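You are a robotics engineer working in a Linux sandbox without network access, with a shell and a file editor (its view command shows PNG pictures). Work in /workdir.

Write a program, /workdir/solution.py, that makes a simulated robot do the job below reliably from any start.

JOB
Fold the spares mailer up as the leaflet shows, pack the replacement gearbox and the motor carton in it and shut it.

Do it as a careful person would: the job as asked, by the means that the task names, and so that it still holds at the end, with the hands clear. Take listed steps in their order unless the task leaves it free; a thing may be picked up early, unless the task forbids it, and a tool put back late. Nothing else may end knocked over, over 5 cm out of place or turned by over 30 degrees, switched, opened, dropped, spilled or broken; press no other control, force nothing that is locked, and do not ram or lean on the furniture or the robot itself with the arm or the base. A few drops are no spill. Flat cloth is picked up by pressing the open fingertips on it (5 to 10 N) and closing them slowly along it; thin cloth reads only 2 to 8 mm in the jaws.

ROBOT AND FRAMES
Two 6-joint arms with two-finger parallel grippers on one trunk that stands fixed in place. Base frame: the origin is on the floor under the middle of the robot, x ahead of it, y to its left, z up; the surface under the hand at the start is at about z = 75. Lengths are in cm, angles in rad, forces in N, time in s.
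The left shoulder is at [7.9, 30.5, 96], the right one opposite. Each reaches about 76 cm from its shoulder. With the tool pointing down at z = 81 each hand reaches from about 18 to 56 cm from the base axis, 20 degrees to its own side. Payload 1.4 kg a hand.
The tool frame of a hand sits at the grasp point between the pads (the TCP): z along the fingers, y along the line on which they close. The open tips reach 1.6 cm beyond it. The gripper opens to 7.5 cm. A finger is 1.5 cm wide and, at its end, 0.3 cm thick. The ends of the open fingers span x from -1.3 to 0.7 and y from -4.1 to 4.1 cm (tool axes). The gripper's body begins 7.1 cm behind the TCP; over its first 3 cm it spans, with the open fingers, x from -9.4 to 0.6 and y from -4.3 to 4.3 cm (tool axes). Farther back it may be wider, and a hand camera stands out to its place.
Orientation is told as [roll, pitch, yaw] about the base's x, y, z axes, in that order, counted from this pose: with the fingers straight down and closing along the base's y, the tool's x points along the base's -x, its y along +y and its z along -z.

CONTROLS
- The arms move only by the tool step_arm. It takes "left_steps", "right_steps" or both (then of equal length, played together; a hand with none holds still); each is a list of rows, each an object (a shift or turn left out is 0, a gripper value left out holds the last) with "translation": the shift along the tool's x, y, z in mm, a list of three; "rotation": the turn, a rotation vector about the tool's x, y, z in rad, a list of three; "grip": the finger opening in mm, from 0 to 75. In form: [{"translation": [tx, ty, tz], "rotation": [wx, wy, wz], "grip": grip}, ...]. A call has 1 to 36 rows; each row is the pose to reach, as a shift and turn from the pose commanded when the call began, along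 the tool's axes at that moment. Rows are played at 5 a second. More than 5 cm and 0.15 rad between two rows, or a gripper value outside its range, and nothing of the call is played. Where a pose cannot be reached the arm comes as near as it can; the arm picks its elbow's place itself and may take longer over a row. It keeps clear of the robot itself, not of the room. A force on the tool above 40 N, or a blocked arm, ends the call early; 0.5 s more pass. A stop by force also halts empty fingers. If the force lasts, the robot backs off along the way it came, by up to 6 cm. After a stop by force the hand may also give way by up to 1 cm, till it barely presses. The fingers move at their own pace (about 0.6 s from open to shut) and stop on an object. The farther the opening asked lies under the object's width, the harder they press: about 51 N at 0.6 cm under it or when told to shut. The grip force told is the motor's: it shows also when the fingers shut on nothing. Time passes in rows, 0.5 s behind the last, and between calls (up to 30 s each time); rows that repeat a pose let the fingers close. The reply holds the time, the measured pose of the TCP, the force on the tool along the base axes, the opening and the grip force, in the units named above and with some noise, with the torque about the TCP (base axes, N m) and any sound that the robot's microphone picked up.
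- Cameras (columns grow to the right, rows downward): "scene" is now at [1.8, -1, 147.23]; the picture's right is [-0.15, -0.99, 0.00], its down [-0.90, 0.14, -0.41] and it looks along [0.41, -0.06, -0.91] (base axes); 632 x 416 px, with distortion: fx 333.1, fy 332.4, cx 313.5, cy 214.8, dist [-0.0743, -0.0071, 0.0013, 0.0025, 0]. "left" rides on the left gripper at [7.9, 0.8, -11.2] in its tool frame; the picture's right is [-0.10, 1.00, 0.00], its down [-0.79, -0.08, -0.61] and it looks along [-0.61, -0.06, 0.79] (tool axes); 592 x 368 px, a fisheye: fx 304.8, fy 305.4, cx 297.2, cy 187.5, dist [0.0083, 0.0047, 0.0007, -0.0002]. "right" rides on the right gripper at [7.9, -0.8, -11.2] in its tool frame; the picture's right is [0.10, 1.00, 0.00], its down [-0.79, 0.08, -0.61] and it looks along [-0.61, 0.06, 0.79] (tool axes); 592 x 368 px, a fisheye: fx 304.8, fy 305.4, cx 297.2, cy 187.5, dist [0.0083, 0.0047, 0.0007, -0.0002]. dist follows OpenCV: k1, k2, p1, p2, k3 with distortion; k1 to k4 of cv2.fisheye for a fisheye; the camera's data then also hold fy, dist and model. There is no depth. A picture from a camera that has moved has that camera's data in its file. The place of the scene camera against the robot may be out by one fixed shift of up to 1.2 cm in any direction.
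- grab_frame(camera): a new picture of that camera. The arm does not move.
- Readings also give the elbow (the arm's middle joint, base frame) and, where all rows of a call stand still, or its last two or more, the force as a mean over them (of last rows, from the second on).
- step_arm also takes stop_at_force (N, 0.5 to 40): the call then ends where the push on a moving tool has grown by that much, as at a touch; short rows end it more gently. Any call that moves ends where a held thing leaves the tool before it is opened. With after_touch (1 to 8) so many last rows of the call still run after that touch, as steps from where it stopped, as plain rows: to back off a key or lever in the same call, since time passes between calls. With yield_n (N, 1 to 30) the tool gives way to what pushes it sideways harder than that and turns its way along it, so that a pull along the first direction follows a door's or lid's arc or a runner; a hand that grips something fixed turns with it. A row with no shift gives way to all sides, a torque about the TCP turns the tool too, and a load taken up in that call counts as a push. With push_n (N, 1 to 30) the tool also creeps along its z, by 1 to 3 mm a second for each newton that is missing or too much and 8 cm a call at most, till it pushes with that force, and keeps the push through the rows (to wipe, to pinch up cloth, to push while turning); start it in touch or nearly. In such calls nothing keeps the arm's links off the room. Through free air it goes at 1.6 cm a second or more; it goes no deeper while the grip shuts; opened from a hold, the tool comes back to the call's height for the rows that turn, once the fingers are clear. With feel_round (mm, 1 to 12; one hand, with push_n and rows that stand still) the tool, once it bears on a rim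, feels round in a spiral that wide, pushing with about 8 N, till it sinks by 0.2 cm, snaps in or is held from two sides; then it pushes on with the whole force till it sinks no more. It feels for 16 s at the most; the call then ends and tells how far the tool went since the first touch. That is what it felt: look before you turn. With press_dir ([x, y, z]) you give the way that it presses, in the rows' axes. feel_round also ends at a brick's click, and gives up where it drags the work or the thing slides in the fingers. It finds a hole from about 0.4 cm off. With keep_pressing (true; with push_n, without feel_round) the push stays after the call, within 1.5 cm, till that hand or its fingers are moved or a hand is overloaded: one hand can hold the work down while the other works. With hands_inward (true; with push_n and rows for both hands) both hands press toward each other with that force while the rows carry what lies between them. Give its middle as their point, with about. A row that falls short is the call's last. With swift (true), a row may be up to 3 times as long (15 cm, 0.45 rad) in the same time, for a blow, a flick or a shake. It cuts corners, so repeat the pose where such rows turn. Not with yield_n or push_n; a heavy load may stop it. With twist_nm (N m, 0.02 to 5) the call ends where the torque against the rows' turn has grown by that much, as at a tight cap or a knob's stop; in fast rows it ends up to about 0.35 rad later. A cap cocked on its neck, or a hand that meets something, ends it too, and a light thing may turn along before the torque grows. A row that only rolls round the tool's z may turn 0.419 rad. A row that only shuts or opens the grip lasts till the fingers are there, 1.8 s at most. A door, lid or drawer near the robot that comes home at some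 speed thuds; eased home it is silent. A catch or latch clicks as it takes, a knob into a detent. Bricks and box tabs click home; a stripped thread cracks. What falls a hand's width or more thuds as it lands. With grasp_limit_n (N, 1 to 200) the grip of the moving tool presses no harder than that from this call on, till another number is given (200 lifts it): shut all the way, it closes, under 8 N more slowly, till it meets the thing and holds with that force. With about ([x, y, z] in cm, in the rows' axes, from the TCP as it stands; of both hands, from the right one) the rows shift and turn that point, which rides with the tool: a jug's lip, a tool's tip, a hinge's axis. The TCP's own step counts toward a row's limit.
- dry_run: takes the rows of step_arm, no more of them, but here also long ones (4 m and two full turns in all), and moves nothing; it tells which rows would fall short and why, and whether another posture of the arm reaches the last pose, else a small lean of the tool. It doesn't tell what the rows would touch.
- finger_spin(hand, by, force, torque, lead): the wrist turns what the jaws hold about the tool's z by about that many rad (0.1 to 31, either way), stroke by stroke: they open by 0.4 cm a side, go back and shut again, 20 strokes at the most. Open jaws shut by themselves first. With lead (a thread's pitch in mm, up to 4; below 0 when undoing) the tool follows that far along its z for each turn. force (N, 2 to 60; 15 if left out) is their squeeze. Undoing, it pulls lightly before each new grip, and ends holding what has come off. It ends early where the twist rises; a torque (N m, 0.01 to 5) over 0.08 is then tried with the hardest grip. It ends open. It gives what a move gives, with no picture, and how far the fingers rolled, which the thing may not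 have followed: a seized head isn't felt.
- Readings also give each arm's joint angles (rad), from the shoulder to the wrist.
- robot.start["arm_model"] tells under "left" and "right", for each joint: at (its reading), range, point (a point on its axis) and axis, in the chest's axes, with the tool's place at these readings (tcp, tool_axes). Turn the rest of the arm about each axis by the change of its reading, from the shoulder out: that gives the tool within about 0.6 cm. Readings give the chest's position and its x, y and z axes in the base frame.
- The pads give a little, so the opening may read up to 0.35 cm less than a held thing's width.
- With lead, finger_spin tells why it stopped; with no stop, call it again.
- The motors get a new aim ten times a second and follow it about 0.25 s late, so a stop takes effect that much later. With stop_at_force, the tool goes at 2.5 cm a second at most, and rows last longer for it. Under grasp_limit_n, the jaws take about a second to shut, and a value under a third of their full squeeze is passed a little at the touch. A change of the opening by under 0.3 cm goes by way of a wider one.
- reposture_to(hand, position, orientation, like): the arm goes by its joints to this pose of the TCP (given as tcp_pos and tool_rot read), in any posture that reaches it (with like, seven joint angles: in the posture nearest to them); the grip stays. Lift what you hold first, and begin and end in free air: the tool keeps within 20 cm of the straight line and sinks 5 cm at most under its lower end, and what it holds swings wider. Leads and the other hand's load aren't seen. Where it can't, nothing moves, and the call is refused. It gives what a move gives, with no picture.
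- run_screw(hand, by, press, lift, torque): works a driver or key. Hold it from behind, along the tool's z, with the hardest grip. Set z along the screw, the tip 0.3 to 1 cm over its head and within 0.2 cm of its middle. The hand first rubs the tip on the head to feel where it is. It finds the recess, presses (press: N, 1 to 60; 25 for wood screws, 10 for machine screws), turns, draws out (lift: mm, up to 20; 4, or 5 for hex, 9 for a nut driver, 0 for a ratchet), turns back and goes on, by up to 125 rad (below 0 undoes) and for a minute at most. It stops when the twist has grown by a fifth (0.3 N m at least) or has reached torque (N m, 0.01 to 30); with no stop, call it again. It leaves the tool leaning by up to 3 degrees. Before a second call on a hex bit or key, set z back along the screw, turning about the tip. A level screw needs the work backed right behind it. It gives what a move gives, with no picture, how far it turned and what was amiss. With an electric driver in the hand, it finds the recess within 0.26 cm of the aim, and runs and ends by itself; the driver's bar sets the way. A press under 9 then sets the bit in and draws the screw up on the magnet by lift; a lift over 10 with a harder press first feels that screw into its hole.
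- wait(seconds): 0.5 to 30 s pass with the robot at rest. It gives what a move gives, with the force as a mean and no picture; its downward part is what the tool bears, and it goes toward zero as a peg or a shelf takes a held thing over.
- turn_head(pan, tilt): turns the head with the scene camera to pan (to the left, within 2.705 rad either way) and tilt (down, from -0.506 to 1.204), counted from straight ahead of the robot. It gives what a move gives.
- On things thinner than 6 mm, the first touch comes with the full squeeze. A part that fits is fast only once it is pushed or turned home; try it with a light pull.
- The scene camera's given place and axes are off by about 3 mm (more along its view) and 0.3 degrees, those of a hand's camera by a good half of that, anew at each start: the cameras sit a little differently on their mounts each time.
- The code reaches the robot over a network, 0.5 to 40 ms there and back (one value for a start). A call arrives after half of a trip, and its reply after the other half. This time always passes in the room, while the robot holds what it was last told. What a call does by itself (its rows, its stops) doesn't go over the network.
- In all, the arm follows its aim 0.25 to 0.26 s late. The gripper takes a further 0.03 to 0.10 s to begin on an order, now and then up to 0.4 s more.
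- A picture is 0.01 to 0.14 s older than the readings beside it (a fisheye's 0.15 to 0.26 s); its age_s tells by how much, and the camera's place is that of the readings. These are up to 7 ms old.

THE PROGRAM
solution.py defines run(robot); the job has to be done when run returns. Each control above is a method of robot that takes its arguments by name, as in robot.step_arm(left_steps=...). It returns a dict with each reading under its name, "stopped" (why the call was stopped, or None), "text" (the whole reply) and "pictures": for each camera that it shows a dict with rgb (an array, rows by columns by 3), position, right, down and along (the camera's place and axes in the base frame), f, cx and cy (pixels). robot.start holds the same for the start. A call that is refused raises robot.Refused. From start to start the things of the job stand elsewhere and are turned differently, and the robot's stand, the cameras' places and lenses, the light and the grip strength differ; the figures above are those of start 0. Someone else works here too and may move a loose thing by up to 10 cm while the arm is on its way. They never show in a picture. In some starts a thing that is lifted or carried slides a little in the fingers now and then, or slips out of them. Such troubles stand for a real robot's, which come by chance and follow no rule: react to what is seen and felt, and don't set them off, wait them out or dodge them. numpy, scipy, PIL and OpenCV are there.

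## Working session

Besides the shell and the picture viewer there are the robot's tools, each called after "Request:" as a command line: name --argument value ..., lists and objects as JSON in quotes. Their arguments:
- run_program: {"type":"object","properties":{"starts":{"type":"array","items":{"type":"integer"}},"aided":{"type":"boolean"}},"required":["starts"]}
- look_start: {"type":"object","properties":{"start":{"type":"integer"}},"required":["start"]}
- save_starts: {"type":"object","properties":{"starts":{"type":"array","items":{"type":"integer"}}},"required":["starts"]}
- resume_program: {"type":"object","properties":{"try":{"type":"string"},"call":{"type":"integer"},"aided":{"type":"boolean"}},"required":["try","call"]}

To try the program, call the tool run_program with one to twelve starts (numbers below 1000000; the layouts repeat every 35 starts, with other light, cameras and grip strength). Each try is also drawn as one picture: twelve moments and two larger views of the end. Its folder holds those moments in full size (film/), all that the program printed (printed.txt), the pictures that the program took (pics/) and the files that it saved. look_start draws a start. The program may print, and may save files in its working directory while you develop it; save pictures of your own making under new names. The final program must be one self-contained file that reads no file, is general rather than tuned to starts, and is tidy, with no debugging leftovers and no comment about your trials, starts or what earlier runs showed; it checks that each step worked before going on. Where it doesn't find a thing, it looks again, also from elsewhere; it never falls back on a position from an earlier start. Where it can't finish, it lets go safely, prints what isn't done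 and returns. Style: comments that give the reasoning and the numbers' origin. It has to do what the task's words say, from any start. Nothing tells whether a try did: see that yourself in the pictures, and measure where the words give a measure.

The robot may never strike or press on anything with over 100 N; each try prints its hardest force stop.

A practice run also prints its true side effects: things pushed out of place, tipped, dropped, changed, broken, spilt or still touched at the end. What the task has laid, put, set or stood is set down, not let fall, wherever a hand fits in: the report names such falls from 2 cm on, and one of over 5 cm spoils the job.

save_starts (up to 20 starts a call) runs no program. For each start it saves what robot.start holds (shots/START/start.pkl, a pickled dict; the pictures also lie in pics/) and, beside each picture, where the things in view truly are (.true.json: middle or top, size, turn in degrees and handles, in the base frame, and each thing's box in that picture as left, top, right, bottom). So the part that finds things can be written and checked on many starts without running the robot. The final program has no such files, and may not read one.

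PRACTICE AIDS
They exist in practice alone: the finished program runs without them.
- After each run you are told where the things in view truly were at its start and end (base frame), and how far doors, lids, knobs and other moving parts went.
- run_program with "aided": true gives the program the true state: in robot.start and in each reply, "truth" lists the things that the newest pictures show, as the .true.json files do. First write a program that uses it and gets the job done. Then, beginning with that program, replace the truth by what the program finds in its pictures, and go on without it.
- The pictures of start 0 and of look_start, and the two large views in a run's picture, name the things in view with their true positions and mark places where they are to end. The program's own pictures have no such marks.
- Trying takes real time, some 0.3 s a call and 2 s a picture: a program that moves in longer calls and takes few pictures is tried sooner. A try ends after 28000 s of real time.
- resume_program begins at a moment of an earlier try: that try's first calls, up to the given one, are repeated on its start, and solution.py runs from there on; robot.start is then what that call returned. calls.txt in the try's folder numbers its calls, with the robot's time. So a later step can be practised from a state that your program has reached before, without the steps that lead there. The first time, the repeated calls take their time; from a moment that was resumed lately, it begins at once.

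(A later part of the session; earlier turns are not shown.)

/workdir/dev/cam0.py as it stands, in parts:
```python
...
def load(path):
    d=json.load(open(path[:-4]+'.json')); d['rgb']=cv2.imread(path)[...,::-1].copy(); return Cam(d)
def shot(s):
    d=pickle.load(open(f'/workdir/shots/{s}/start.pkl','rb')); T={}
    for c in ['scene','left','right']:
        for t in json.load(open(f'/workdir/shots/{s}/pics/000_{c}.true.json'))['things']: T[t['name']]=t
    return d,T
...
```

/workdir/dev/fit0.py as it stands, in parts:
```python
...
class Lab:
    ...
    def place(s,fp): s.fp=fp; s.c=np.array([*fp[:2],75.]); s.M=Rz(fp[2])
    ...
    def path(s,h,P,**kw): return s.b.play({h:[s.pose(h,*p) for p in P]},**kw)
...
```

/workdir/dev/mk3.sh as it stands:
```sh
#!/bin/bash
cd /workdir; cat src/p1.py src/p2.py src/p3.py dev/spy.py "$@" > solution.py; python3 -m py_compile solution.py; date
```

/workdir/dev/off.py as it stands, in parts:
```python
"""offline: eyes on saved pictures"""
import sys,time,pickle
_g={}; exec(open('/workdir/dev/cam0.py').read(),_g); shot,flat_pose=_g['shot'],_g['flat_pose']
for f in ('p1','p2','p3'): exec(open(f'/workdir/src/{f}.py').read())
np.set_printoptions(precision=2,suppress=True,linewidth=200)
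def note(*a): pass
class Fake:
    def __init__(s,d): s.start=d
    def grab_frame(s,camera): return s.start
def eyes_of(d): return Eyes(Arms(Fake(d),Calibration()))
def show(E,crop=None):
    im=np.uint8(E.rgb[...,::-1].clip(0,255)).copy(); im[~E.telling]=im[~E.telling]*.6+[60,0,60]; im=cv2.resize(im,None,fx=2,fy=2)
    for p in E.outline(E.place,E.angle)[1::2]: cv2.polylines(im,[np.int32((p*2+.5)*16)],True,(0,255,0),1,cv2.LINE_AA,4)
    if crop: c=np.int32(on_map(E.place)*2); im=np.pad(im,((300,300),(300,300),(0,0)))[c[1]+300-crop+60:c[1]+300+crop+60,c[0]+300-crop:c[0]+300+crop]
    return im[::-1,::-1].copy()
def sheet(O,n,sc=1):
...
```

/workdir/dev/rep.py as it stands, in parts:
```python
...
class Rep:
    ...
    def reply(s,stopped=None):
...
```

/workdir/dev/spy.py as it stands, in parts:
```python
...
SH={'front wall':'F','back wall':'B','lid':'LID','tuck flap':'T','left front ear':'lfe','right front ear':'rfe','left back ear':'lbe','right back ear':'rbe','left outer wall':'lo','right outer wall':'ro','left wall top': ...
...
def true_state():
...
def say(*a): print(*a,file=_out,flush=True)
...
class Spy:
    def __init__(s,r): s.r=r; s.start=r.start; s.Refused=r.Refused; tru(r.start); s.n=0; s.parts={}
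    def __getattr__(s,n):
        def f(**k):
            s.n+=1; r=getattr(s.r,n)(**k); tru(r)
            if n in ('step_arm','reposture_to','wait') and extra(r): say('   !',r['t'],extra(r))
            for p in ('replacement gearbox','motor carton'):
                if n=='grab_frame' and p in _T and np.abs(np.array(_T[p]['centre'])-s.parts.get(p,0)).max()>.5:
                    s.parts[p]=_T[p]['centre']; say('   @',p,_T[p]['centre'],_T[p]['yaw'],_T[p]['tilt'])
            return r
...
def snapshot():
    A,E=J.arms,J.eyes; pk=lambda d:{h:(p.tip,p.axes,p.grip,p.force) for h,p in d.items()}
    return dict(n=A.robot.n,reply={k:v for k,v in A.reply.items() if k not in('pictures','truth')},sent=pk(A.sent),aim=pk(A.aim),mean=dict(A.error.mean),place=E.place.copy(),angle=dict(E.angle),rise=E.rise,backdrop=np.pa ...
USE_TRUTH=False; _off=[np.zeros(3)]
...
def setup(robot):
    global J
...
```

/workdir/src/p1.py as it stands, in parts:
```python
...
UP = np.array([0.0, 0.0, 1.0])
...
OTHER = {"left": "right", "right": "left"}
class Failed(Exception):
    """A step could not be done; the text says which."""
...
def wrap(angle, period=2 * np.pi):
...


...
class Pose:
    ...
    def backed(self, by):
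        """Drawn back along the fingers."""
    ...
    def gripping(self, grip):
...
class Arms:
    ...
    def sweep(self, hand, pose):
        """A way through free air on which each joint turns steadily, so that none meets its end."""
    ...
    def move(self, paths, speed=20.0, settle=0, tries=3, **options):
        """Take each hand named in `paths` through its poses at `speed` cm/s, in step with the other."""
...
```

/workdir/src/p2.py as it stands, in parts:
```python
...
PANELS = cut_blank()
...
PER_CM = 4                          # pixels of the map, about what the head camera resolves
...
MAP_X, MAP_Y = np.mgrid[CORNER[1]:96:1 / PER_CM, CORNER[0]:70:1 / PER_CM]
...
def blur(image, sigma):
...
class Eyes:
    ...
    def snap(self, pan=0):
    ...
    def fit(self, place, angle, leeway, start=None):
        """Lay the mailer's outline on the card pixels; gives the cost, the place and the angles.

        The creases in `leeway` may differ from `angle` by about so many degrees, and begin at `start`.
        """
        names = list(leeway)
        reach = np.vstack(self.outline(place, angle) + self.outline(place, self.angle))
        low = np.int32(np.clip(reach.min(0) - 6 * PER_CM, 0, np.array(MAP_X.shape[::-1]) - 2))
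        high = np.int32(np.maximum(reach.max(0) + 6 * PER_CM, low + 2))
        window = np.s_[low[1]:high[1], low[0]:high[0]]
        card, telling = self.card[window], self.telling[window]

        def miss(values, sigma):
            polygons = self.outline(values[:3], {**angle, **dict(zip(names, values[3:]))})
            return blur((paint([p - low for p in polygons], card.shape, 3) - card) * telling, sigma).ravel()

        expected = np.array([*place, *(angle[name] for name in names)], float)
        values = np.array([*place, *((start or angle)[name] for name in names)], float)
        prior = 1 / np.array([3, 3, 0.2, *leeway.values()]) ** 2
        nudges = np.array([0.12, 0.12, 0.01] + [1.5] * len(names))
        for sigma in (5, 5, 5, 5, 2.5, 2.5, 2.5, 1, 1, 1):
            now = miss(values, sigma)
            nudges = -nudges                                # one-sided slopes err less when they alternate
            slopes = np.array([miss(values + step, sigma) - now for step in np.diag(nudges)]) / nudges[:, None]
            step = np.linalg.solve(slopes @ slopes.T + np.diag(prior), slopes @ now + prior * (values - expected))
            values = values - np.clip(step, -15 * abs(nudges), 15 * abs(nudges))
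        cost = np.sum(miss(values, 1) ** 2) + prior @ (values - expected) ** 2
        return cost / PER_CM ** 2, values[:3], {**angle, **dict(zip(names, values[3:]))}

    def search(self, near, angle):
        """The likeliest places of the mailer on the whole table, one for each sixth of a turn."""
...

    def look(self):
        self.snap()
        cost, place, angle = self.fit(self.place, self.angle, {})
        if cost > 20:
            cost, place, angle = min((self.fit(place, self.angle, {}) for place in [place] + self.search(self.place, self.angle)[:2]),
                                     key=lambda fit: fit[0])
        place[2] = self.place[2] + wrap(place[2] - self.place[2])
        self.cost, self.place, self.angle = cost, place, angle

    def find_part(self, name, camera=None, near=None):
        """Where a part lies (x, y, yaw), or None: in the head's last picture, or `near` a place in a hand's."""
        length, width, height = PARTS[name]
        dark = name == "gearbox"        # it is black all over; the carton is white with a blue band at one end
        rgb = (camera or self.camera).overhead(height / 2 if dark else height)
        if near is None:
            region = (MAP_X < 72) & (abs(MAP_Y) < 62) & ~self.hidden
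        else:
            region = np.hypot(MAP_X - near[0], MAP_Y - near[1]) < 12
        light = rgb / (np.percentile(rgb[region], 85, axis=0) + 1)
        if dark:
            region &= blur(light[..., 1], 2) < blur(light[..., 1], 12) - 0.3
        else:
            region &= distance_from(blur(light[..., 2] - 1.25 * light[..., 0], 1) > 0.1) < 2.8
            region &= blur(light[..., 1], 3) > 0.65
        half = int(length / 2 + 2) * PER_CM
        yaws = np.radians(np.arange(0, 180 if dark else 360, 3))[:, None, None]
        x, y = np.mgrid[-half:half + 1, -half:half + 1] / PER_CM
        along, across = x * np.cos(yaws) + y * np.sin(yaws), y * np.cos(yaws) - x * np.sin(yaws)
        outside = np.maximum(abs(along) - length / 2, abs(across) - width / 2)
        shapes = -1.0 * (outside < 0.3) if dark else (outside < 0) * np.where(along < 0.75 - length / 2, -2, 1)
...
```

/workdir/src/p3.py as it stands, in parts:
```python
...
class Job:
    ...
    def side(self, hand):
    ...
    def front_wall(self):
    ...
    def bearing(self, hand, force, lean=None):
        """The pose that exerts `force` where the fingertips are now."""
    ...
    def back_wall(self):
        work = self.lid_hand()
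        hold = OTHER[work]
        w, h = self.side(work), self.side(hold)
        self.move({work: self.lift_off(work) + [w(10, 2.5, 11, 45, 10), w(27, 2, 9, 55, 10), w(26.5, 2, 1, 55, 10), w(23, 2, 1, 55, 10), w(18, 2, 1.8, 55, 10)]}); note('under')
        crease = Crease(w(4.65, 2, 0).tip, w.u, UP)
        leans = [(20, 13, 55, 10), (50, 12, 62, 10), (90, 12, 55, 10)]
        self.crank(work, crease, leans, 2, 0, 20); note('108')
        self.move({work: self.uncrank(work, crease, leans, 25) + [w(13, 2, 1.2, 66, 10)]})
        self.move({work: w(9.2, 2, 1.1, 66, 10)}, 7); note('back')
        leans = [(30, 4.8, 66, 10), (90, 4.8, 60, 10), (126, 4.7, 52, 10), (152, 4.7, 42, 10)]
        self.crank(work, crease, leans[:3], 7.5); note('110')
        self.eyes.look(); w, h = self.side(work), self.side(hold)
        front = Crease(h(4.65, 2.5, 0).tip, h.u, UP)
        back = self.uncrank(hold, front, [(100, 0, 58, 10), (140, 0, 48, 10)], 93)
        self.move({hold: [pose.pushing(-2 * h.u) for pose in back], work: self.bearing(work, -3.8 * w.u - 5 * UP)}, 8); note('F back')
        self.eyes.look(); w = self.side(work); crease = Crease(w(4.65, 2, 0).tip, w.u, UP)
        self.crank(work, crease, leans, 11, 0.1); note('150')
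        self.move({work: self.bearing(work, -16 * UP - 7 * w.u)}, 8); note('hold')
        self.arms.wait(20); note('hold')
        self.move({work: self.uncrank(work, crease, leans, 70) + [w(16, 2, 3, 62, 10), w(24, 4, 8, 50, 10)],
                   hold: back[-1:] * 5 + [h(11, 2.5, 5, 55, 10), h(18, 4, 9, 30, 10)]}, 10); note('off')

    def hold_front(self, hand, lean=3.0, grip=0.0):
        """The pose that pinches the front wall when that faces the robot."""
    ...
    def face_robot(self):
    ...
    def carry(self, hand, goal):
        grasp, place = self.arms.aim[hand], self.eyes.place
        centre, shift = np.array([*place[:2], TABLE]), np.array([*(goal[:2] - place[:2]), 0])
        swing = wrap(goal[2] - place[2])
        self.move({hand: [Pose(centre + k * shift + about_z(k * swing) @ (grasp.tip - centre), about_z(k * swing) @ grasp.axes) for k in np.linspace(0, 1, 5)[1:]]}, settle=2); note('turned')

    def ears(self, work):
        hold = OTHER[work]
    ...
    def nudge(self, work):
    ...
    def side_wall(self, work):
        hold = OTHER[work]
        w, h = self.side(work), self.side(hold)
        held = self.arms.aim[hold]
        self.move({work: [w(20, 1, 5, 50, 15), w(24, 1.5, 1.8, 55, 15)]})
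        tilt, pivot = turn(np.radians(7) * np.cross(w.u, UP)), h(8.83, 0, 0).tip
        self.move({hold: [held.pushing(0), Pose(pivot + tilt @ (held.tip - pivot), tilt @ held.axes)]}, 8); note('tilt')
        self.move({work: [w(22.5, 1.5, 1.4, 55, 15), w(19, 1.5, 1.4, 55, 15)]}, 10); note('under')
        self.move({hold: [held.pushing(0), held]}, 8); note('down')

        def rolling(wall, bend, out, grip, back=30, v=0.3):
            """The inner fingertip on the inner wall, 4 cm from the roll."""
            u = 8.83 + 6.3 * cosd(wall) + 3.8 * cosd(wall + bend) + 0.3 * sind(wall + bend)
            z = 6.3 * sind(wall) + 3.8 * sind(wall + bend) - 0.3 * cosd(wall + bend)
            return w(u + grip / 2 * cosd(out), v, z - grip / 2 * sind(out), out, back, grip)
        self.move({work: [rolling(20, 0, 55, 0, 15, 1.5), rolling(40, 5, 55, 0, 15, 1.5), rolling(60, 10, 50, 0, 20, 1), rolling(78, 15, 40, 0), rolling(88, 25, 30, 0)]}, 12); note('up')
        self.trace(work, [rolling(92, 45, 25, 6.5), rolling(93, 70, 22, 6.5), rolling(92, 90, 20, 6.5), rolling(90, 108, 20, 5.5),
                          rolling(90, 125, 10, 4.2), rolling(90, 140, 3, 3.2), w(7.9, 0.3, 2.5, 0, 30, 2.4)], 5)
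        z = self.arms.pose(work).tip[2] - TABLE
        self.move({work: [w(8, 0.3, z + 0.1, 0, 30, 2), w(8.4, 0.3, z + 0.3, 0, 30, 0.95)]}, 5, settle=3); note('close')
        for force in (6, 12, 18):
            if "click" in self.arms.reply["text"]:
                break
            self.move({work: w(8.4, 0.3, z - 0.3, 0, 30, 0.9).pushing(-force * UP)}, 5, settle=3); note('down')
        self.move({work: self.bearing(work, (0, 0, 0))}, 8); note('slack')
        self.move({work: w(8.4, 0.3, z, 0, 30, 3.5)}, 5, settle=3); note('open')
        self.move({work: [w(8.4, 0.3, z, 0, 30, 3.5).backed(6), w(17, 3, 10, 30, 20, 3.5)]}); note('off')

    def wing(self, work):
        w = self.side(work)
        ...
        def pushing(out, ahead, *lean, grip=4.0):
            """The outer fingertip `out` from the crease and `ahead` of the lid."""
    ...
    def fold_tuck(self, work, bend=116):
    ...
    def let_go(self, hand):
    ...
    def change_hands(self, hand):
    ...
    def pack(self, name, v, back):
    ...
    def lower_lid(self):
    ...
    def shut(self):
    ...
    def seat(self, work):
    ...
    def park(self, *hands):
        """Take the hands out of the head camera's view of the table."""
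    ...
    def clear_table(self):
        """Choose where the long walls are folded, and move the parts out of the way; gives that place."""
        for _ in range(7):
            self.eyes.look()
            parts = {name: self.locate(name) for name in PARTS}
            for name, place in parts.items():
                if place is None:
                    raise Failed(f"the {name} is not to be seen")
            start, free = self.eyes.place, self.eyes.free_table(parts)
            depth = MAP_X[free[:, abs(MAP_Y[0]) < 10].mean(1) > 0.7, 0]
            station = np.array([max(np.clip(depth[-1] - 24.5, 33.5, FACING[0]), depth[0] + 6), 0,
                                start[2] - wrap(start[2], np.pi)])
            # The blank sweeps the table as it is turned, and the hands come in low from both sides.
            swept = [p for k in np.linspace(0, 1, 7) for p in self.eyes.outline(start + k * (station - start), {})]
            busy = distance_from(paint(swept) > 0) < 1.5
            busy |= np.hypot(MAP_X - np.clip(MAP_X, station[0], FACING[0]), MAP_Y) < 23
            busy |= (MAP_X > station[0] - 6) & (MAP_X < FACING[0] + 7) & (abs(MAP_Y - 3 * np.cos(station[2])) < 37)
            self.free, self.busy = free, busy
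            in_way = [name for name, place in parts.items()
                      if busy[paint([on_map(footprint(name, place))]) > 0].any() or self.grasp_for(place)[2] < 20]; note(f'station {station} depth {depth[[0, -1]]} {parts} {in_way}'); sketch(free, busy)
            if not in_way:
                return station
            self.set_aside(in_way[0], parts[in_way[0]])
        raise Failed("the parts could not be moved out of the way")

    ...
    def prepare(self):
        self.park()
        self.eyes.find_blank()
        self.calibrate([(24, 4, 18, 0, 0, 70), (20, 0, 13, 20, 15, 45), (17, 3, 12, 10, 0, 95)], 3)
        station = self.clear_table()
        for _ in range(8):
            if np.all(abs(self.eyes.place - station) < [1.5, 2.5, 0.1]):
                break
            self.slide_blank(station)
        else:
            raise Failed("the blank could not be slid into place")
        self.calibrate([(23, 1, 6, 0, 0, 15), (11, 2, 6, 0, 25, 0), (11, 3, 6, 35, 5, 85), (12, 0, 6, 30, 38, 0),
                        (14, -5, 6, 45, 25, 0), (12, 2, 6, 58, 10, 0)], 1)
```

View /workdir/tmp/m.png

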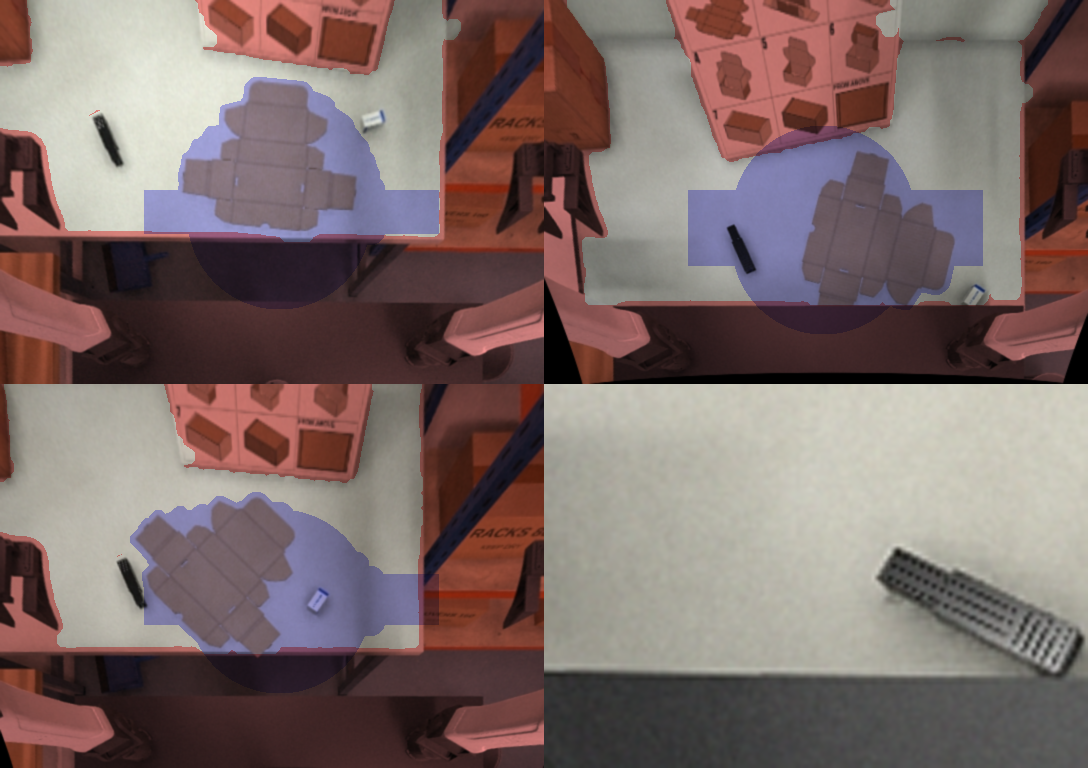

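```bash
cd /workdir && python3 - <<'E'
p=open('src/p2.py').read()
p=p.replace('''            region &= blur(light[..., 1], 2) < blur(light[..., 1], 12) - 0.3
''','''            light = cv2.morphologyEx(light, cv2.MORPH_OPEN, np.ones((5, 5)))         # wipes out its glints
            wide = cv2.morphologyEx(light, cv2.MORPH_CLOSE, np.ones((19, 19)))      # keeps only wider dark things
            light = np.clip(1 + light - wide, 0.45, 1)
            region &= blur(light[..., 1], 2) < 0.65
''')
a,b=p.index('    def look(self):'),p.index('    def find_part(self')
p=p[:a]+'''    def look(self, hoped=None):
        """Follow the mailer; `hoped` holds the angles that the creases just worked on should have."""
        self.snap()
        hoped = hoped or {}
        leeway = {name: 15 if name in hoped else 5 for name in PANELS if name in hoped or abs(self.angle[name]) > 0}
        guesses = [{**self.angle, **hoped}] + [self.angle] * bool(hoped)
        fits = [self.fit(self.place, angle, leeway) for angle in guesses]
        if min(fit[0] for fit in fits) > 30:        # it may have been moved
            fits += [self.fit(place, guesses[0], leeway) for place in self.search(self.place, guesses[0])[:2]]
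        self.cost, place, self.angle = min(fits, key=lambda fit: fit[0])
        self.place = np.array([place[0], place[1], self.place[2] + wrap(place[2] - self.place[2])])

'''+p[b:]
p=p.replace("prior = 1 / np.array([3, 3, 0.2, *leeway.values()]) ** 2","prior = (PER_CM / np.array([6, 6, 0.5, *leeway.values()])) ** 2")
open('src/p2.py','w').write(p)
p=open('src/p3.py').read()
p=p.replace('''        self.eyes.look(); w, h = self.side(work), self.side(hold)''','''        self.eyes.look({"back wall": 122, "lid": 10}); w, h = self.side(work), self.side(hold)''')
p=p.replace('''        self.eyes.look(); w = self.side(work); crease''','''        self.eyes.look({"front wall": 100, "back wall": 122}); w = self.side(work); crease''')
p=p.replace('''for k in np.linspace(0, 1, 5)[1:]]}, settle=2); note('turned')''','''for k in np.linspace(0, 1, 5)[1:]]}, settle=2); note('turned')
        self.eyes.place = np.array(goal)
        self.eyes.look()''')
p=p.replace("< [1.5, 2.5, 0.1]","< [1.5, 2.5, 0.12]").replace("depth[0] + 6)","depth[0] + 4.5)")
p+='''
    def take_front(self, hand):
        grasp = self.hold_front(hand, 5, 3.5)
        self.move({hand: self.arms.sweep(hand, grasp.backed(9))})
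        self.move({hand: grasp}, 12)
        self.move({hand: grasp.gripping(0)}, settle=1); note('pinch')

    def work(self):
        look = self.eyes.look
        self.front_wall(); look({"front wall": 135, "lid": 14, "tuck flap": 3, "back wall": 3}); need(F=120)
        self.back_wall(); look({"front wall": 85, "back wall": 82, "lid": 10}); need(B=70)
        first = self.face_robot()
        for hand in (first, OTHER[first]):
            k = hand[0]
            self.change_hands(OTHER[hand]); look()
            self.ears(hand); look({f"{hand} front ear": 85, f"{hand} back ear": 85}); need(**{k + 'fe': 50, k + 'be': 50})
            if hand == first:
                self.nudge(hand)
            if not self.side_wall(hand):
                look({f"{hand} outer wall": 89, f"{hand} wall top": 80, f"{hand} inner wall": 100}); need(**{k + 't': 60})
                self.seat(hand)
            look({f"{hand} outer wall": 89, f"{hand} wall top": 80, f"{hand} inner wall": 100}); need(**{k + 't': 70})
            self.wing(hand); look({f"{hand} wing": 92})
        self.let_go(first); self.park(); look()
        self.pack("gearbox", 1.6, -2); self.park(); look()
        self.pack("motor carton", -1.9, 12); look()
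        self.take_front("right")
        self.move({"right": self.hold_front("right").pushing(-12 * UP)}, 8); look()
        self.fold_tuck("left"); look({"tuck flap": 54, "lid": 0})
        self.move({"left": self.side("left")(26, 4, 14, 20, 10), "right": self.arms.aim["right"].pushing(0)})
        self.carry("right", np.array([40, 0, -np.pi])); self.let_go("right")
        h = self.side("right")
        self.move({"right": [h(-5, 15, 16, 0, 20), h(20, 12, 16, 20, 10)]}); look()
        self.lower_lid(); look({"lid": 35, "tuck flap": 54})
        self.shut(); self.park(); look({"lid": 92, "tuck flap": 88})
'''
p=p.replace('''        self.move({work: self.bearing(work, (0, 0, 0))}, 8); note('slack')''','''        clicked = "click" in self.arms.reply["text"]
        self.move({work: self.bearing(work, (0, 0, 0))}, 8); note('slack')''')
p=p.replace('''w(17, 3, 10, 30, 20, 3.5)]}); note('off')
''','''w(17, 3, 10, 30, 20, 3.5)]}); note('off')
        return clicked
''')
open('src/p3.py','w').write(p)
E
cat >> dev/spy.py <<'E'
def need(**k):
    inv={v:n for n,v in SH.items()}; an=true_state()[1]
    for n,v in k.items():
        if an and an[inv[n]]<v: raise Failed('need '+n)
E
cat > dev/e22.py <<'E'
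def run(robot):
    global USE_TRUTH
    J=setup(robot)
    try: J.prepare(); USE_TRUTH=True; J.work()
    except Exception as e: say(traceback.format_exc()[-600:])
E
cat >> dev/off.py <<'E'
import glob,json
def pic(path):
    d=json.load(open(path[:-4]+'.json')); d['rgb']=cv2.imread(path)[...,::-1].copy(); return d
def recs(run):
    """yield (record, Eyes as before the look)"""
    for e in pickle.load(open(run+'/rec.pkl','rb')):
        d=dict(e['reply'],pictures={'scene':pic(f"{run}/pics/{e['n']:03d}_scene.png")}); E=eyes_of(d); E.arms.error.mean=e['mean']; E.pan=0; E.rise=e['rise']
        E.backdrop=np.unpackbits(e['backdrop'])[:MAP_X.size].reshape(MAP_X.shape)>0; E.place,E.angle=e['before']; yield e,E
E
cat > tmp/a.py <<'E'
exec(open('dev/off.py').read())
def note(n,l=1): print(n,end=' ')
for r in sorted(glob.glob('runs/050*')):
    e,E=next(recs(r)); E.snap(); print(r,E.find_part('gearbox'))
for s in range(35):
    d,T=shot(s); E=eyes_of(d); E.pan=0; E.snap(); p=E.find_part('gearbox'); print(None if p is None else p[:2]-T['replacement gearbox']['centre'][:2],end=' ')
E
python3 tmp/a.py | sed 's/#gearbox score//g'; dev/mk3.sh dev/e22.py
```

```text
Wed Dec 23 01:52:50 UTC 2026Traceback (most recent call last):
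  File "/workdir/tmp/a.py", line 4, in <module>
    e,E=next(recs(r)); E.snap(); print(r,E.find_part('gearbox'))
        ~~~~^^^^^^^^^
  File "<string>", line 24, in recs
  File "<string>", line 20, in pic
FileNotFoundError: [Errno 2] No such file or directory: 'runs/050_start10/pics/014_scene.json'
```

```bash
cd /workdir && ls runs/050_start10/pics | grep png | tr '\n' ' '; head -16 runs/050_start10/calls.txt | cut -c1-50 | tr '\n' ';'
```

```text
000_left.png 000_right.png 000_scene.png 003_scene.png 005_left.png 006_right.png 009_left.png 010_right.png 012_left.png 013_right.png 016_scene.png 017_scene.png 018_scene.png 019_scene.png 025_scene.png 031_scene.png 037_scene.png 039_left.png 040_right.png 042_left.png 043_right.png 046_left.png 047_right.png 049_left.png 050_right.png 053_left.png 054_right.png 056_left.png 057_right.png 059_scene.png 1 1.6 s step_arm;2 2.6 s turn_head;3 2.6 s grab_frame;4 6.2 s step_arm;5 6.3 s grab_frame;6 6.3 s grab_frame;7 8.4 s step_arm;8 8.4 s grab_frame;9 8.4 s grab_frame;10 11.0 s step_arm;11 11.0 s grab_frame;12 11.0 s grab_frame;13 14.6 s step_arm;14 14.6 s grab_frame;15 14.9 s grab_frame;16 15.0 s grab_frame;
```

```bash
cd /workdir && sed -i "s/s.n=0; s.parts={}/s.n=0; s.parts={}; s.scenes=0/; s/s.n+=1; r=getattr(s.r,n)(\*\*k); tru(r)/s.n+=1; r=getattr(s.r,n)(**k); tru(r); s.scenes+=k.get('camera')=='scene'/; s/return dict(n=A.robot.n,/return dict(n=A.robot.n,scenes=A.robot.scenes,/" dev/spy.py && python3 - <<'E'
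p=open('/workdir/dev/off.py').read()
p=p.replace('''pic(f"{run}/pics/{e['n']:03d}_scene.png")''','''pic(sorted(f for f in glob.glob(run+'/pics/*_scene.png') if '/000_' not in f)[e.get('scenes',2)-1])''')
open('/workdir/dev/off.py','w').write(p)
E
python3 tmp/a.py | sed 's/#gearbox score//g'; dev/mk3.sh dev/e22.py
```

```text
 0.90 of 541 runs/050_start10 [60.75 42.5   0.42]
 0.91 of 524 runs/050_start13 [33.   20.25  0.42]
 0.78 of 218 runs/050_start23 [22.5  16.75  1.1 ]
 0.90 of 637 runs/050_start31 [45.5  36.25  0.42]
 0.91 of 660 [ 0.05 -0.55]  0.88 of 726 [1.2  0.65]  0.49 of 84 None  0.92 of 601 [-1.4  0.3]  0.64 of 168 None  0.53 of 68 None  0.91 of 1065 [-0.25 -0.15]  0.89 of 687 [0.4 1. ]  0.00 of 0 None  0.49 of 23 None  0.89 of 564 [2.8 0.5]  0.88 of 962 [ 0.1  -0.95]  0.94 of 399 [0.05 0.55]  0.90 of 526 [0.7 1. ]  0.85 of 538 [-0.2   0.55]  0.57 of 57 None  0.91 of 562 [1.05 1.65]  0.94 of 576 [-0.6 -0.8]  0.50 of 46 None  0.52 of 157 None  0.56 of 26 None  0.50 of 13 None  0.86 of 810 [0.7  0.05]  0.78 of 202 [0.5 0.7]  0.91 of 692 [-0.05  1.1 ]  0.85 of 776 [-0.45 -0.65]  0.45 of 40 None  0.81 of 312 [ 0.  -0.5]  0.93 of 611 [0.2 0.3]  0.48 of 64 None  0.95 of 750 [-0.65  0.95]  0.70 of 302 [-3.55 -1.05]  0.87 of 428 [-0.9  0. ]  0.49 of 35 None  0.88 of 675 [0.15 0.8 ] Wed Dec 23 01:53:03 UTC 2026
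```

Request:
run_program --starts '[23,10,14,3,18,30]' --aided true

```text
start 23: the program ran to its end; ended at 25 s after 22 calls; force stops 0; side effects: none; picture: runs/051_start23/film.png
truly, at the start (base frame, cm): spares mailer middle [25.4, -14.8, 75.1], turned -113.0 degrees; replacement gearbox middle [22.0, 15.8, 76.0], turned 65.0 degrees; spares mailer inside top [25.8, -15.0, 75.3], turned -113.0 degrees; motor carton middle [30.3, -37.8, 76.0], turned -33.0 degrees; spares mailer right back ear middle [28.1, -27.4, 75.1], turned to 0.0 degrees (shut 90.0, open 0.0); spares mailer left front ear middle [22.7, -2.2, 75.1], turned to -0.0 degrees (shut 90.0, open 0.0); spares mailer left outer wall middle [30.1, -4.0, 75.1], turned to -0.0 degrees (shut 90.0, open 0.0); spares mailer left wall top middle [31.4, -1.0, 75.1], turned to -0.0 degrees (shut 90.0, open 0.0); spares mailer right outer wall middle [20.8, -25.7, 75.1], turned to -0.0 degrees (shut 90.0, open 0.0); spares mailer right wall top middle [19.5, -28.7, 75.1], turned to -0.0 degrees (shut 90.0, open 0.0); spares mailer left inner wall middle [32.6, 2.0, 75.1], turned to -0.0 degrees (shut 90.0, open 0.0); spares mailer right inner wall middle [18.2, -31.6, 75.1], turned to -0.0 degrees (shut 90.0, open 0.0); spares mailer right lid wing middle [35.4, -29.8, 75.1], turned to 0.0 degrees (shut 90.0, open 0.0); spares mailer left back ear middle [36.4, -8.1, 75.1], turned to 0.0 degrees (shut 90.0, open 0.0); spares mailer front wall middle [18.5, -11.8, 75.1], turned to 0.0 degrees (shut 90.0, open 0.0); spares mailer back wall middle [32.4, -17.8, 75.1], turned to -0.0 degrees (shut 90.0, open 0.0)
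truly, at the end (base frame, cm): spares mailer middle [25.4, -14.8, 75.1], turned -113.0 degrees; replacement gearbox middle [22.0, 15.8, 76.0], turned 65.0 degrees; spares mailer inside top [25.8, -15.0, 75.3], turned -113.0 degrees; motor carton middle [30.3, -37.8, 76.0], turned -33.0 degrees; spares mailer left inner wall middle [32.6, 2.0, 75.1], turned to -0.0 degrees (shut 90.0, open 0.0); spares mailer left front ear middle [22.7, -2.2, 75.1], turned to -0.0 degrees (shut 90.0, open 0.0); spares mailer left wall top middle [31.4, -1.0, 75.1], turned to -0.0 degrees (shut 90.0, open 0.0); spares mailer left outer wall middle [30.1, -4.0, 75.1], turned to -0.0 degrees (shut 90.0, open 0.0); spares mailer right inner wall middle [18.2, -31.6, 75.1], turned to -0.0 degrees (shut 90.0, open 0.0); spares mailer right lid wing middle [35.4, -29.8, 75.1], turned to 0.0 degrees (shut 90.0, open 0.0); spares mailer right back ear middle [28.1, -27.4, 75.1], turned to 0.0 degrees (shut 90.0, open 0.0); spares mailer right wall top middle [19.5, -28.7, 75.1], turned to -0.0 degrees (shut 90.0, open 0.0); spares mailer right outer wall middle [20.8, -25.7, 75.1], turned to -0.0 degrees (shut 90.0, open 0.0); spares mailer left back ear middle [36.4, -8.1, 75.1], turned to 0.0 degrees (shut 90.0, open 0.0); spares mailer front wall middle [18.5, -11.8, 75.1], turned to 0.0 degrees (shut 90.0, open 0.0); spares mailer right front ear middle [14.5, -21.6, 75.1], turned to -0.0 degrees (shut 90.0, open 0.0)
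truly, parts that move: spares mailer right back ear turns from 90 (shut) to 0 (open) degrees: 0 at the start, 0 to 0 on the way, 0 at the end; spares mailer left front ear turns from 90 (shut) to 0 (open) degrees: -0 at the start, -0 to -0 on the way, -0 at the end; spares mailer left outer wall turns from 90 (shut) to 0 (open) degrees: -0 at the start, -0 to -0 on the way, -0 at the end; spares mailer left wall top turns from 90 (shut) to 0 (open) degrees: -0 at the start, -0 to -0 on the way, -0 at the end; spares mailer right outer wall turns from 90 (shut) to 0 (open) degrees: -0 at the start, -0 to -0 on the way, -0 at the end; spares mailer right wall top turns from 90 (shut) to 0 (open) degrees: -0 at the start, -0 to -0 on the way, -0 at the end; spares mailer left inner wall turns from 90 (shut) to 0 (open) degrees: -0 at the start, -0 to -0 on the way, -0 at the end; spares mailer right inner wall turns from 90 (shut) to 0 (open) degrees: -0 at the start, -0 to -0 on the way, -0 at the end

start 10: the program ran to its end; ended at 316 s after 190 calls; force stops 0; side effects: spares box front is still touched; picture: runs/051_start10/film.png
truly, at the start (base frame, cm): spares mailer middle [47.6, 2.3, 75.1], turned -95.0 degrees; replacement gearbox middle [57.2, 41.5, 76.0], turned -157.0 degrees; spares mailer inside top [48.0, 2.3, 75.3], turned -95.0 degrees; motor carton middle [62.4, -22.6, 76.0], turned 107.0 degrees; packing box middle [3.0, 73.0, 79.0], turned 3.0 degrees; spares mailer right inner wall middle [45.9, -15.9, 75.1], turned to -0.0 degrees (shut 90.0, open 0.0); packing box lid middle [2.5, 82.0, 89.0], turned to 105.0 degrees (shut 0.0, open 120.0); spares mailer left inner wall middle [49.3, 20.5, 75.1], turned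 to -0.0 degrees (shut 90.0, open 0.0); spares mailer right wall top middle [46.2, -12.7, 75.1], turned to -0.0 degrees (shut 90.0, open 0.0); spares mailer left front ear middle [41.2, 13.5, 75.1], turned to -0.0 degrees (shut 90.0, open 0.0)
truly, at the end (base frame, cm): spares mailer middle [40.4, 0.7, 75.2], turned -87.0 degrees; replacement gearbox middle [57.2, 41.5, 76.0], turned -157.0 degrees; spares mailer inside top [40.8, 0.7, 75.3], turned -87.0 degrees; motor carton middle [62.4, -22.6, 76.0], turned 107.0 degrees; spares mailer right front ear middle [37.9, -7.9, 78.1], turned to 89.3 degrees (shut 90.0, open 0.0); spares mailer front wall middle [35.6, 0.5, 78.1], turned to 86.5 degrees (shut 90.0, open 0.0); spares mailer left front ear middle [34.9, 11.0, 77.9], turned to -4.9 degrees (shut 90.0, open 0.0); spares mailer right inner wall middle [40.7, -7.4, 78.3], turned to 99.1 degrees (shut 90.0, open 0.0); spares mailer right wall top middle [40.8, -7.8, 81.1], turned to 80.1 degrees (shut 90.0, open 0.0); spares mailer right outer wall middle [40.8, -8.1, 78.1], turned to 89.5 degrees (shut 90.0, open 0.0); spares mailer left wall top middle [39.7, 15.8, 75.2], turned to 1.1 degrees (shut 90.0, open 0.0); spares mailer left inner wall middle [39.6, 19.0, 75.3], turned to 0.1 degrees (shut 90.0, open 0.0); spares mailer left outer wall middle [39.8, 12.5, 75.2], turned to 0.6 degrees (shut 90.0, open 0.0); spares mailer right back ear middle [43.9, -7.6, 78.3], turned to 89.6 degrees (shut 90.0, open 0.0); spares mailer right lid wing middle [45.1, -6.7, 85.7], turned to 92.2 degrees (shut 90.0, open 0.0); spares mailer back wall middle [45.6, 1.0, 78.1], turned to 79.2 degrees (shut 90.0, open 0.0)
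truly, parts that move: spares mailer right inner wall turns from 90 (shut) to 0 (open) degrees: -0 at the start, -0 to 109.7 on the way, 99.1 at the end; packing box lid turns from 0 (shut) to 120 (open) degrees: 105 at the start, 105 to 105 on the way, 105 at the end; spares mailer left inner wall turns from 90 (shut) to 0 (open) degrees: -0 at the start, -0 to 0.1 on the way, 0.1 at the end; spares mailer right wall top turns from 90 (shut) to 0 (open) degrees: -0 at the start, -0 to 93.8 on the way, 80.1 at the end; spares mailer left front ear turns from 90 (shut) to 0 (open) degrees: -0 at the start, -16.2 to 0.2 on the way, -4.9 at the end; spares mailer left wall top turns from 90 (shut) to 0 (open) degrees: -0 at the start, -0 to 2.6 on the way, 1.1 at the end; spares mailer left outer wall turns from 90 (shut) to 0 (open) degrees: -0 at the start, -0 to 3.3 on the way, 0.6 at the end; spares mailer right front ear turns from 90 (shut) to 0 (open) degrees: -0 at the start, -16.2 to 147.1 on the way, 89.3 at the end

start 14: the program ran to its end; ended at 173 s after 116 calls; force stops 0; side effects: none; picture: runs/051_start14/film.png
truly, at the start (base frame, cm): spares mailer middle [47.4, 10.4, 75.1], turned 55.0 degrees; replacement gearbox middle [54.7, 32.2, 76.0], turned 27.0 degrees; spares mailer inside top [47.1, 10.6, 75.3], turned 55.0 degrees; motor carton middle [53.1, -19.2, 76.0], turned -107.0 degrees; spares mailer tuck flap middle [29.3, 23.0, 75.1], turned to -0.0 degrees (shut 90.0, open 0.0); spares mailer right lid wing middle [40.7, 27.0, 75.1], turned to 0.0 degrees (shut 90.0, open 0.0); packing box middle [-2.0, 68.0, 79.0], turned 3.0 degrees; packing box lid middle [-2.5, 77.0, 89.0], turned to 105.0 degrees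 (shut 0.0, open 120.0); spares mailer lid middle [35.1, 19.0, 75.1], turned to -0.0 degrees (shut 90.0, open 0.0); spares mailer right back ear middle [47.3, 23.3, 75.1], turned to 0.0 degrees (shut 90.0, open 0.0); clipboard middle [50.5, 76.0, 75.9], turned -84.0 degrees; spares mailer back wall middle [41.2, 14.8, 75.1], turned to -0.0 degrees (shut 90.0, open 0.0); spares mailer left lid wing middle [29.5, 10.9, 75.1], turned to 0.0 degrees (shut 90.0, open 0.0)
truly, at the end (base frame, cm): spares mailer middle [42.5, 0.3, 75.1], turned 5.0 degrees; replacement gearbox middle [53.4, 42.5, 76.0], turned 1.0 degrees; spares mailer inside top [42.5, 0.7, 75.3], turned 5.0 degrees; motor carton middle [53.5, -25.1, 76.0], turned 179.0 degrees; spares mailer front wall middle [43.0, -5.1, 78.0], turned to 73.7 degrees (shut 90.0, open 0.0); spares mailer left front ear middle [32.5, -6.3, 77.7], turned to -10.0 degrees (shut 90.0, open 0.0); spares mailer lid middle [41.9, 7.9, 82.6], turned to 80.5 degrees (shut 90.0, open 0.0); spares mailer left lid wing middle [32.1, 7.2, 82.5], turned to -1.3 degrees (shut 90.0, open 0.0); spares mailer tuck flap middle [42.0, 6.9, 89.1], turned to -44.9 degrees (shut 90.0, open 0.0); spares mailer back wall middle [42.0, 7.4, 76.8], turned to 34.5 degrees (shut 90.0, open 0.0); spares mailer left back ear middle [31.5, 6.4, 76.7], turned to 0.7 degrees (shut 90.0, open 0.0); spares mailer right lid wing middle [51.7, 8.8, 82.5], turned to -1.3 degrees (shut 90.0, open 0.0); spares mailer right front ear middle [53.4, -4.6, 77.7], turned to -10.0 degrees (shut 90.0, open 0.0); spares mailer right back ear middle [52.4, 8.1, 76.7], turned to 0.4 degrees (shut 90.0, open 0.0); spares mailer left outer wall middle [30.8, -0.6, 75.2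], turned to 0.0 degrees (shut 90.0, open 0.0); spares mailer left wall top middle [27.5, -0.9, 75.2], turned to -0.1 degrees (shut 90.0, open 0.0)
truly, parts that move: spares mailer tuck flap turns from 90 (shut) to 0 (open) degrees: -0 at the start, -79.6 to 6.7 on the way, -44.9 at the end; spares mailer right lid wing turns from 90 (shut) to 0 (open) degrees: 0 at the start, -3.4 to 0.3 on the way, -1.3 at the end; packing box lid turns from 0 (shut) to 120 (open) degrees: 105 at the start, 105 to 105 on the way, 105 at the end; spares mailer lid turns from 90 (shut) to 0 (open) degrees: -0 at the start, -0 to 136.1 on the way, 80.5 at the end; spares mailer right back ear turns from 90 (shut) to 0 (open) degrees: 0 at the start, 0 to 0.4 on the way, 0.4 at the end; spares mailer back wall turns from 90 (shut) to 0 (open) degrees: -0 at the start, -0.1 to 76.9 on the way, 34.5 at the end; spares mailer left lid wing turns from 90 (shut) to 0 (open) degrees: 0 at the start, -3.4 to 0.6 on the way, -1.3 at the end; spares mailer right wall top turns from 90 (shut) to 0 (open) degrees: -0 at the start, -0 to -0 on the way, -0 at the end

start 3: the program ran to its end; ended at 577 s after 314 calls; force stops 0; side effects: none; picture: runs/051_start3/film.png
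truly, at the start (base frame, cm): spares mailer middle [45.5, -6.8, 75.1], turned -86.0 degrees; replacement gearbox middle [62.4, 14.2, 76.0], turned -137.0 degrees; spares mailer inside top [45.9, -6.8, 75.3], turned -86.0 degrees; motor carton middle [56.8, -23.5, 76.0], turned -128.0 degrees; packing box middle [3.0, 63.0, 79.0], turned 3.0 degrees; packing box lid middle [2.5, 72.0, 89.0], turned to 105.0 degrees (shut 0.0, open 120.0); spares mailer right inner wall middle [46.9, -25.0, 75.1], turned to -0.0 degrees (shut 90.0, open 0.0); spares mailer right front ear middle [38.9, -17.8, 75.1], turned to -0.0 degrees (shut 90.0, open 0.0); spares mailer right wall top middle [46.6, -21.8, 75.1], turned to -0.0 degrees (shut 90.0, open 0.0); spares mailer left inner wall middle [44.1, 11.4, 75.1], turned to -0.0 degrees (shut 90.0, open 0.0); spares mailer right outer wall middle [46.4, -18.6, 75.1], turned to -0.0 degrees (shut 90.0, open 0.0)
truly, at the end (base frame, cm): spares mailer middle [42.0, 1.3, 75.1], turned -176.0 degrees; replacement gearbox middle [43.0, 3.5, 76.3], turned -1.0 degrees; spares mailer inside top [42.0, 0.9, 75.3], turned -176.0 degrees; packing box middle [3.0, 63.0, 79.0], turned 3.0 degrees; spares mailer front wall middle [41.6, 6.0, 78.1], turned to 89.1 degrees (shut 90.0, open 0.0); clipboard middle [55.5, 71.0, 75.9], turned -84.0 degrees
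truly, parts that move: packing box lid turns from 0 (shut) to 120 (open) degrees: 105 at the start, 105 to 105 on the way, 105 at the end; spares mailer right inner wall turns from 90 (shut) to 0 (open) degrees: -0 at the start, -0 to 109.4 on the way, 96.3 at the end; spares mailer right front ear turns from 90 (shut) to 0 (open) degrees: -0 at the start, -15.5 to 149.3 on the way, 89.3 at the end; spares mailer right wall top turns from 90 (shut) to 0 (open) degrees: -0 at the start, -0 to 86.8 on the way, 81.1 at the end; spares mailer left inner wall turns from 90 (shut) to 0 (open) degrees: -0 at the start, -0 to 103.6 on the way, 97.3 at the end; spares mailer right outer wall turns from 90 (shut) to 0 (open) degrees: -0 at the start, -0 to 90.5 on the way, 89.6 at the end; spares mailer right back ear turns from 90 (shut) to 0 (open) degrees: 0 at the start, -12.5 to 132 on the way, 89.4 at the end; spares mailer front wall turns from 90 (shut) to 0 (open) degrees: 0 at the start, 0 to 143.8 on the way, 89.1 at the end

start 18: the program ran to its end; ended at 117 s after 87 calls; force stops 0; side effects: spares box lid is still touched; picture: runs/051_start18/film.png
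truly, at the start (base frame, cm): spares mailer middle [39.0, -1.1, 75.1], turned 84.0 degrees; replacement gearbox middle [46.5, 38.8, 76.0], turned 106.0 degrees; spares mailer inside top [38.6, -1.0, 75.3], turned 84.0 degrees; motor carton middle [33.8, -30.8, 76.0], turned 41.0 degrees; spares mailer left back ear middle [30.4, -10.7, 75.1], turned to 0.0 degrees (shut 90.0, open 0.0); spares mailer left outer wall middle [37.7, -12.8, 75.1], turned to -0.0 degrees (shut 90.0, open 0.0); spares mailer left wall top middle [37.3, -16.0, 75.1], turned to -0.0 degrees (shut 90.0, open 0.0); spares mailer left inner wall middle [37.0, -19.2, 75.1], turned to -0.0 degrees (shut 90.0, open 0.0); spares mailer left lid wing middle [23.0, -9.2, 75.1], turned to 0.0 degrees (shut 90.0, open 0.0); spares mailer back wall middle [31.4, -0.2, 75.1], turned to -0.0 degrees (shut 90.0, open 0.0); spares mailer right back ear middle [32.7, 10.2, 75.1], turned to 0.0 degrees (shut 90.0, open 0.0); spares mailer right lid wing middle [25.1, 10.3, 75.1], turned to 0.0 degrees (shut 90.0, open 0.0); spares mailer left front ear middle [45.2, -12.3, 75.1], turned to -0.0 degrees (shut 90.0, open 0.0); spares mailer lid middle [24.0, 0.6, 75.1], turned to -0.0 degrees (shut 90.0, open 0.0); spares mailer right wall top middle [40.6, 13.9, 75.1], turned to -0.0 degrees (shut 90.0, open 0.0); spares mailer right inner wall middle [41.0, 17.1, 75.1], turned to -0.0 degrees (shut 90.0, open 0.0)
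truly, at the end (base frame, cm): spares mailer middle [33.7, -0.9, 77.2], turned 6.0 degrees; replacement gearbox middle [38.2, 41.8, 76.0], turned -179.0 degrees; spares mailer inside top [33.7, -0.5, 77.2], turned 6.0 degrees; motor carton middle [52.5, -30.8, 76.0], turned 0.0 degrees; spares mailer lid middle [32.1, 13.8, 75.2], turned to 11.1 degrees (shut 90.0, open 0.0); spares mailer back wall middle [32.9, 6.5, 75.7], turned to 0.1 degrees (shut 90.0, open 0.0); spares mailer front wall middle [34.5, -8.3, 78.6], turned to 0.0 degrees (shut 90.0, open 0.0); spares mailer left lid wing middle [22.3, 12.7, 75.2], turned to 0.2 degrees (shut 90.0, open 0.0); spares mailer left back ear middle [22.5, 5.2, 75.7], turned to 0.3 degrees (shut 90.0, open 0.0); spares mailer tuck flap middle [31.3, 20.8, 75.2], turned to 1.2 degrees (shut 90.0, open 0.0); spares mailer left front ear middle [24.1, -9.4, 78.6], turned to 0.2 degrees (shut 90.0, open 0.0); spares mailer right lid wing middle [41.8, 14.9, 75.2], turned to 0.0 degrees (shut 90.0, open 0.0); spares mailer right back ear middle [43.3, 7.5, 75.7], turned to 0.2 degrees (shut 90.0, open 0.0); spares mailer right front ear middle [45.0, -7.0, 78.6], turned to 1.1 degrees (shut 90.0, open 0.0); spares mailer left outer wall middle [22.0, -2.2, 77.2], turned to 0.0 degrees (shut 90.0, open 0.0); spares mailer left wall top middle [18.7, -2.6, 77.2], turned to 0.0 degrees (shut 90.0, open 0.0)
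truly, parts that move: spares mailer left back ear turns from 90 (shut) to 0 (open) degrees: 0 at the start, 0 to 0.3 on the way, 0.3 at the end; spares mailer left outer wall turns from 90 (shut) to 0 (open) degrees: -0 at the start, -0 to -0 on the way, 0 at the end; spares mailer left wall top turns from 90 (shut) to 0 (open) degrees: -0 at the start, -0 to -0 on the way, 0 at the end; spares mailer left inner wall turns from 90 (shut) to 0 (open) degrees: -0 at the start, -0 to -0 on the way, 0 at the end; spares mailer left lid wing turns from 90 (shut) to 0 (open) degrees: 0 at the start, 0 to 0.2 on the way, 0.2 at the end; spares mailer back wall turns from 90 (shut) to 0 (open) degrees: -0 at the start, -0.1 to 12.9 on the way, 0.1 at the end; spares mailer right back ear turns from 90 (shut) to 0 (open) degrees: 0 at the start, -0.1 to 0.2 on the way, 0.2 at the end; spares mailer right lid wing turns from 90 (shut) to 0 (open) degrees: 0 at the start, 0 to 0.1 on the way, 0 at the end

start 30: the program ran to its end; ended at 557 s after 318 calls; force stops 0; side effects: none; picture: runs/051_start30/film.png
truly, at the start (base frame, cm): spares mailer middle [39.6, 2.0, 75.1], turned -20.0 degrees; replacement gearbox middle [35.9, 38.8, 76.0], turned -97.0 degrees; spares mailer inside top [39.7, 2.4, 75.3], turned -20.0 degrees; motor carton middle [31.5, -11.8, 76.0], turned -51.0 degrees; spares mailer left lid wing middle [35.6, 19.5, 75.1], turned to 0.0 degrees (shut 90.0, open 0.0); spares mailer left back ear middle [32.3, 12.7, 75.1], turned to 0.0 degrees (shut 90.0, open 0.0); spares mailer lid middle [44.8, 16.2, 75.1], turned to -0.0 degrees (shut 90.0, open 0.0); spares mailer tuck flap middle [47.3, 22.8, 75.1], turned to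 -0.0 degrees (shut 90.0, open 0.0); spares mailer left wall top middle [25.4, 7.3, 75.1], turned to -0.0 degrees (shut 90.0, open 0.0); spares mailer left inner wall middle [22.5, 8.4, 75.1], turned to -0.0 degrees (shut 90.0, open 0.0); spares mailer left outer wall middle [28.5, 6.2, 75.1], turned to -0.0 degrees (shut 90.0, open 0.0); spares mailer back wall middle [42.2, 9.2, 75.1], turned to -0.0 degrees (shut 90.0, open 0.0); spares mailer right lid wing middle [54.0, 12.7, 75.1], turned to 0.0 degrees (shut 90.0, open 0.0); spares mailer left front ear middle [27.2, -1.3, 75.1], turned to -0.0 degrees (shut 90.0, open 0.0); spares mailer right back ear middle [52.0, 5.4, 75.1], turned to 0.0 degrees (shut 90.0, open 0.0); spares mailer front wall middle [37.0, -5.0, 75.1], turned to 0.0 degrees (shut 90.0, open 0.0)
truly, at the end (base frame, cm): spares mailer middle [41.5, 1.5, 75.1], turned 178.0 degrees; replacement gearbox middle [42.8, 3.3, 76.3], turned -7.0 degrees; spares mailer inside top [41.5, 1.1, 75.3], turned 178.0 degrees; spares mailer front wall middle [41.7, 6.1, 78.1], turned to 91.0 degrees (shut 90.0, open 0.0); spares mailer tuck flap middle [41.7, 5.8, 78.0], turned to 86.0 degrees (shut 90.0, open 0.0); spares mailer right wall top middle [33.0, 1.8, 81.1], turned to 79.1 degrees (shut 90.0, open 0.0)
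truly, parts that move: spares mailer left lid wing turns from 90 (shut) to 0 (open) degrees: 0 at the start, 0 to 155.7 on the way, 91.7 at the end; spares mailer left back ear turns from 90 (shut) to 0 (open) degrees: 0 at the start, -21.9 to 144.7 on the way, 89.4 at the end; spares mailer lid turns from 90 (shut) to 0 (open) degrees: -0 at the start, -12.4 to 97.7 on the way, 93.4 at the end; spares mailer tuck flap turns from 90 (shut) to 0 (open) degrees: -0 at the start, -1.5 to 121.4 on the way, 86 at the end; spares mailer left wall top turns from 90 (shut) to 0 (open) degrees: -0 at the start, -0 to 98.2 on the way, 80.3 at the end; spares mailer left inner wall turns from 90 (shut) to 0 (open) degrees: -0 at the start, -0 to 110.3 on the way, 99.2 at the end; spares mailer left outer wall turns from 90 (shut) to 0 (open) degrees: -0 at the start, -0 to 90.5 on the way, 89.5 at the end; spares mailer back wall turns from 90 (shut) to 0 (open) degrees: -0 at the start, -0 to 145.7 on the way, 89.6 at the end
```

```bash
cd /workdir; for D in $(ls -d runs/*|tail -6); do echo $D; tail -12 $D/log.txt | grep -v "^ *\(File\|~\|raise\|try\)" | tail -2 | cut -c1-160; done
```

```text
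runs/051_start10
<run_path>.Failed: a move was cut short

runs/051_start14
<run_path>.Failed: need B

runs/051_start18
<run_path>.Failed: a move was cut short

runs/051_start23
<run_path>.Failed: a move was cut short

runs/051_start3
573.5 off: L[10.   0.2  5.7]F[ 0.6 -0.2  0.9]w0.00 R[ 2.4  0.2 10.4]F[ 1.2 -0.3  1.6]w6.95 | M[42.0, 1.3, 75.1] -176.0 tilt0 F=89 B=91 LID=92 T=88 lfe=89 lbe=89
576.7 look 314 cost 1 at [41.2  1.3] -176 err [-0.6 -0.1] 0.3 F:89 LID:92 T:88
runs/051_start30
554.2 off: L[9.9 0.2 5.6]F[1.7 0.5 1.3]w0.00 R[ 2.4  0.3 10.4]F[ 1.5 -0.3  1.6]w6.99 | M[41.5, 1.5, 75.1] 178.0 tilt0 F=91 B=90 LID=93 T=86 lfe=89 lbe=89 lw=92 
557.4 look 318 cost 7 at [41.   2.3] 178 err [-0.5  1. ] 0.3 F:91 B:90 LID:93 T:86
```

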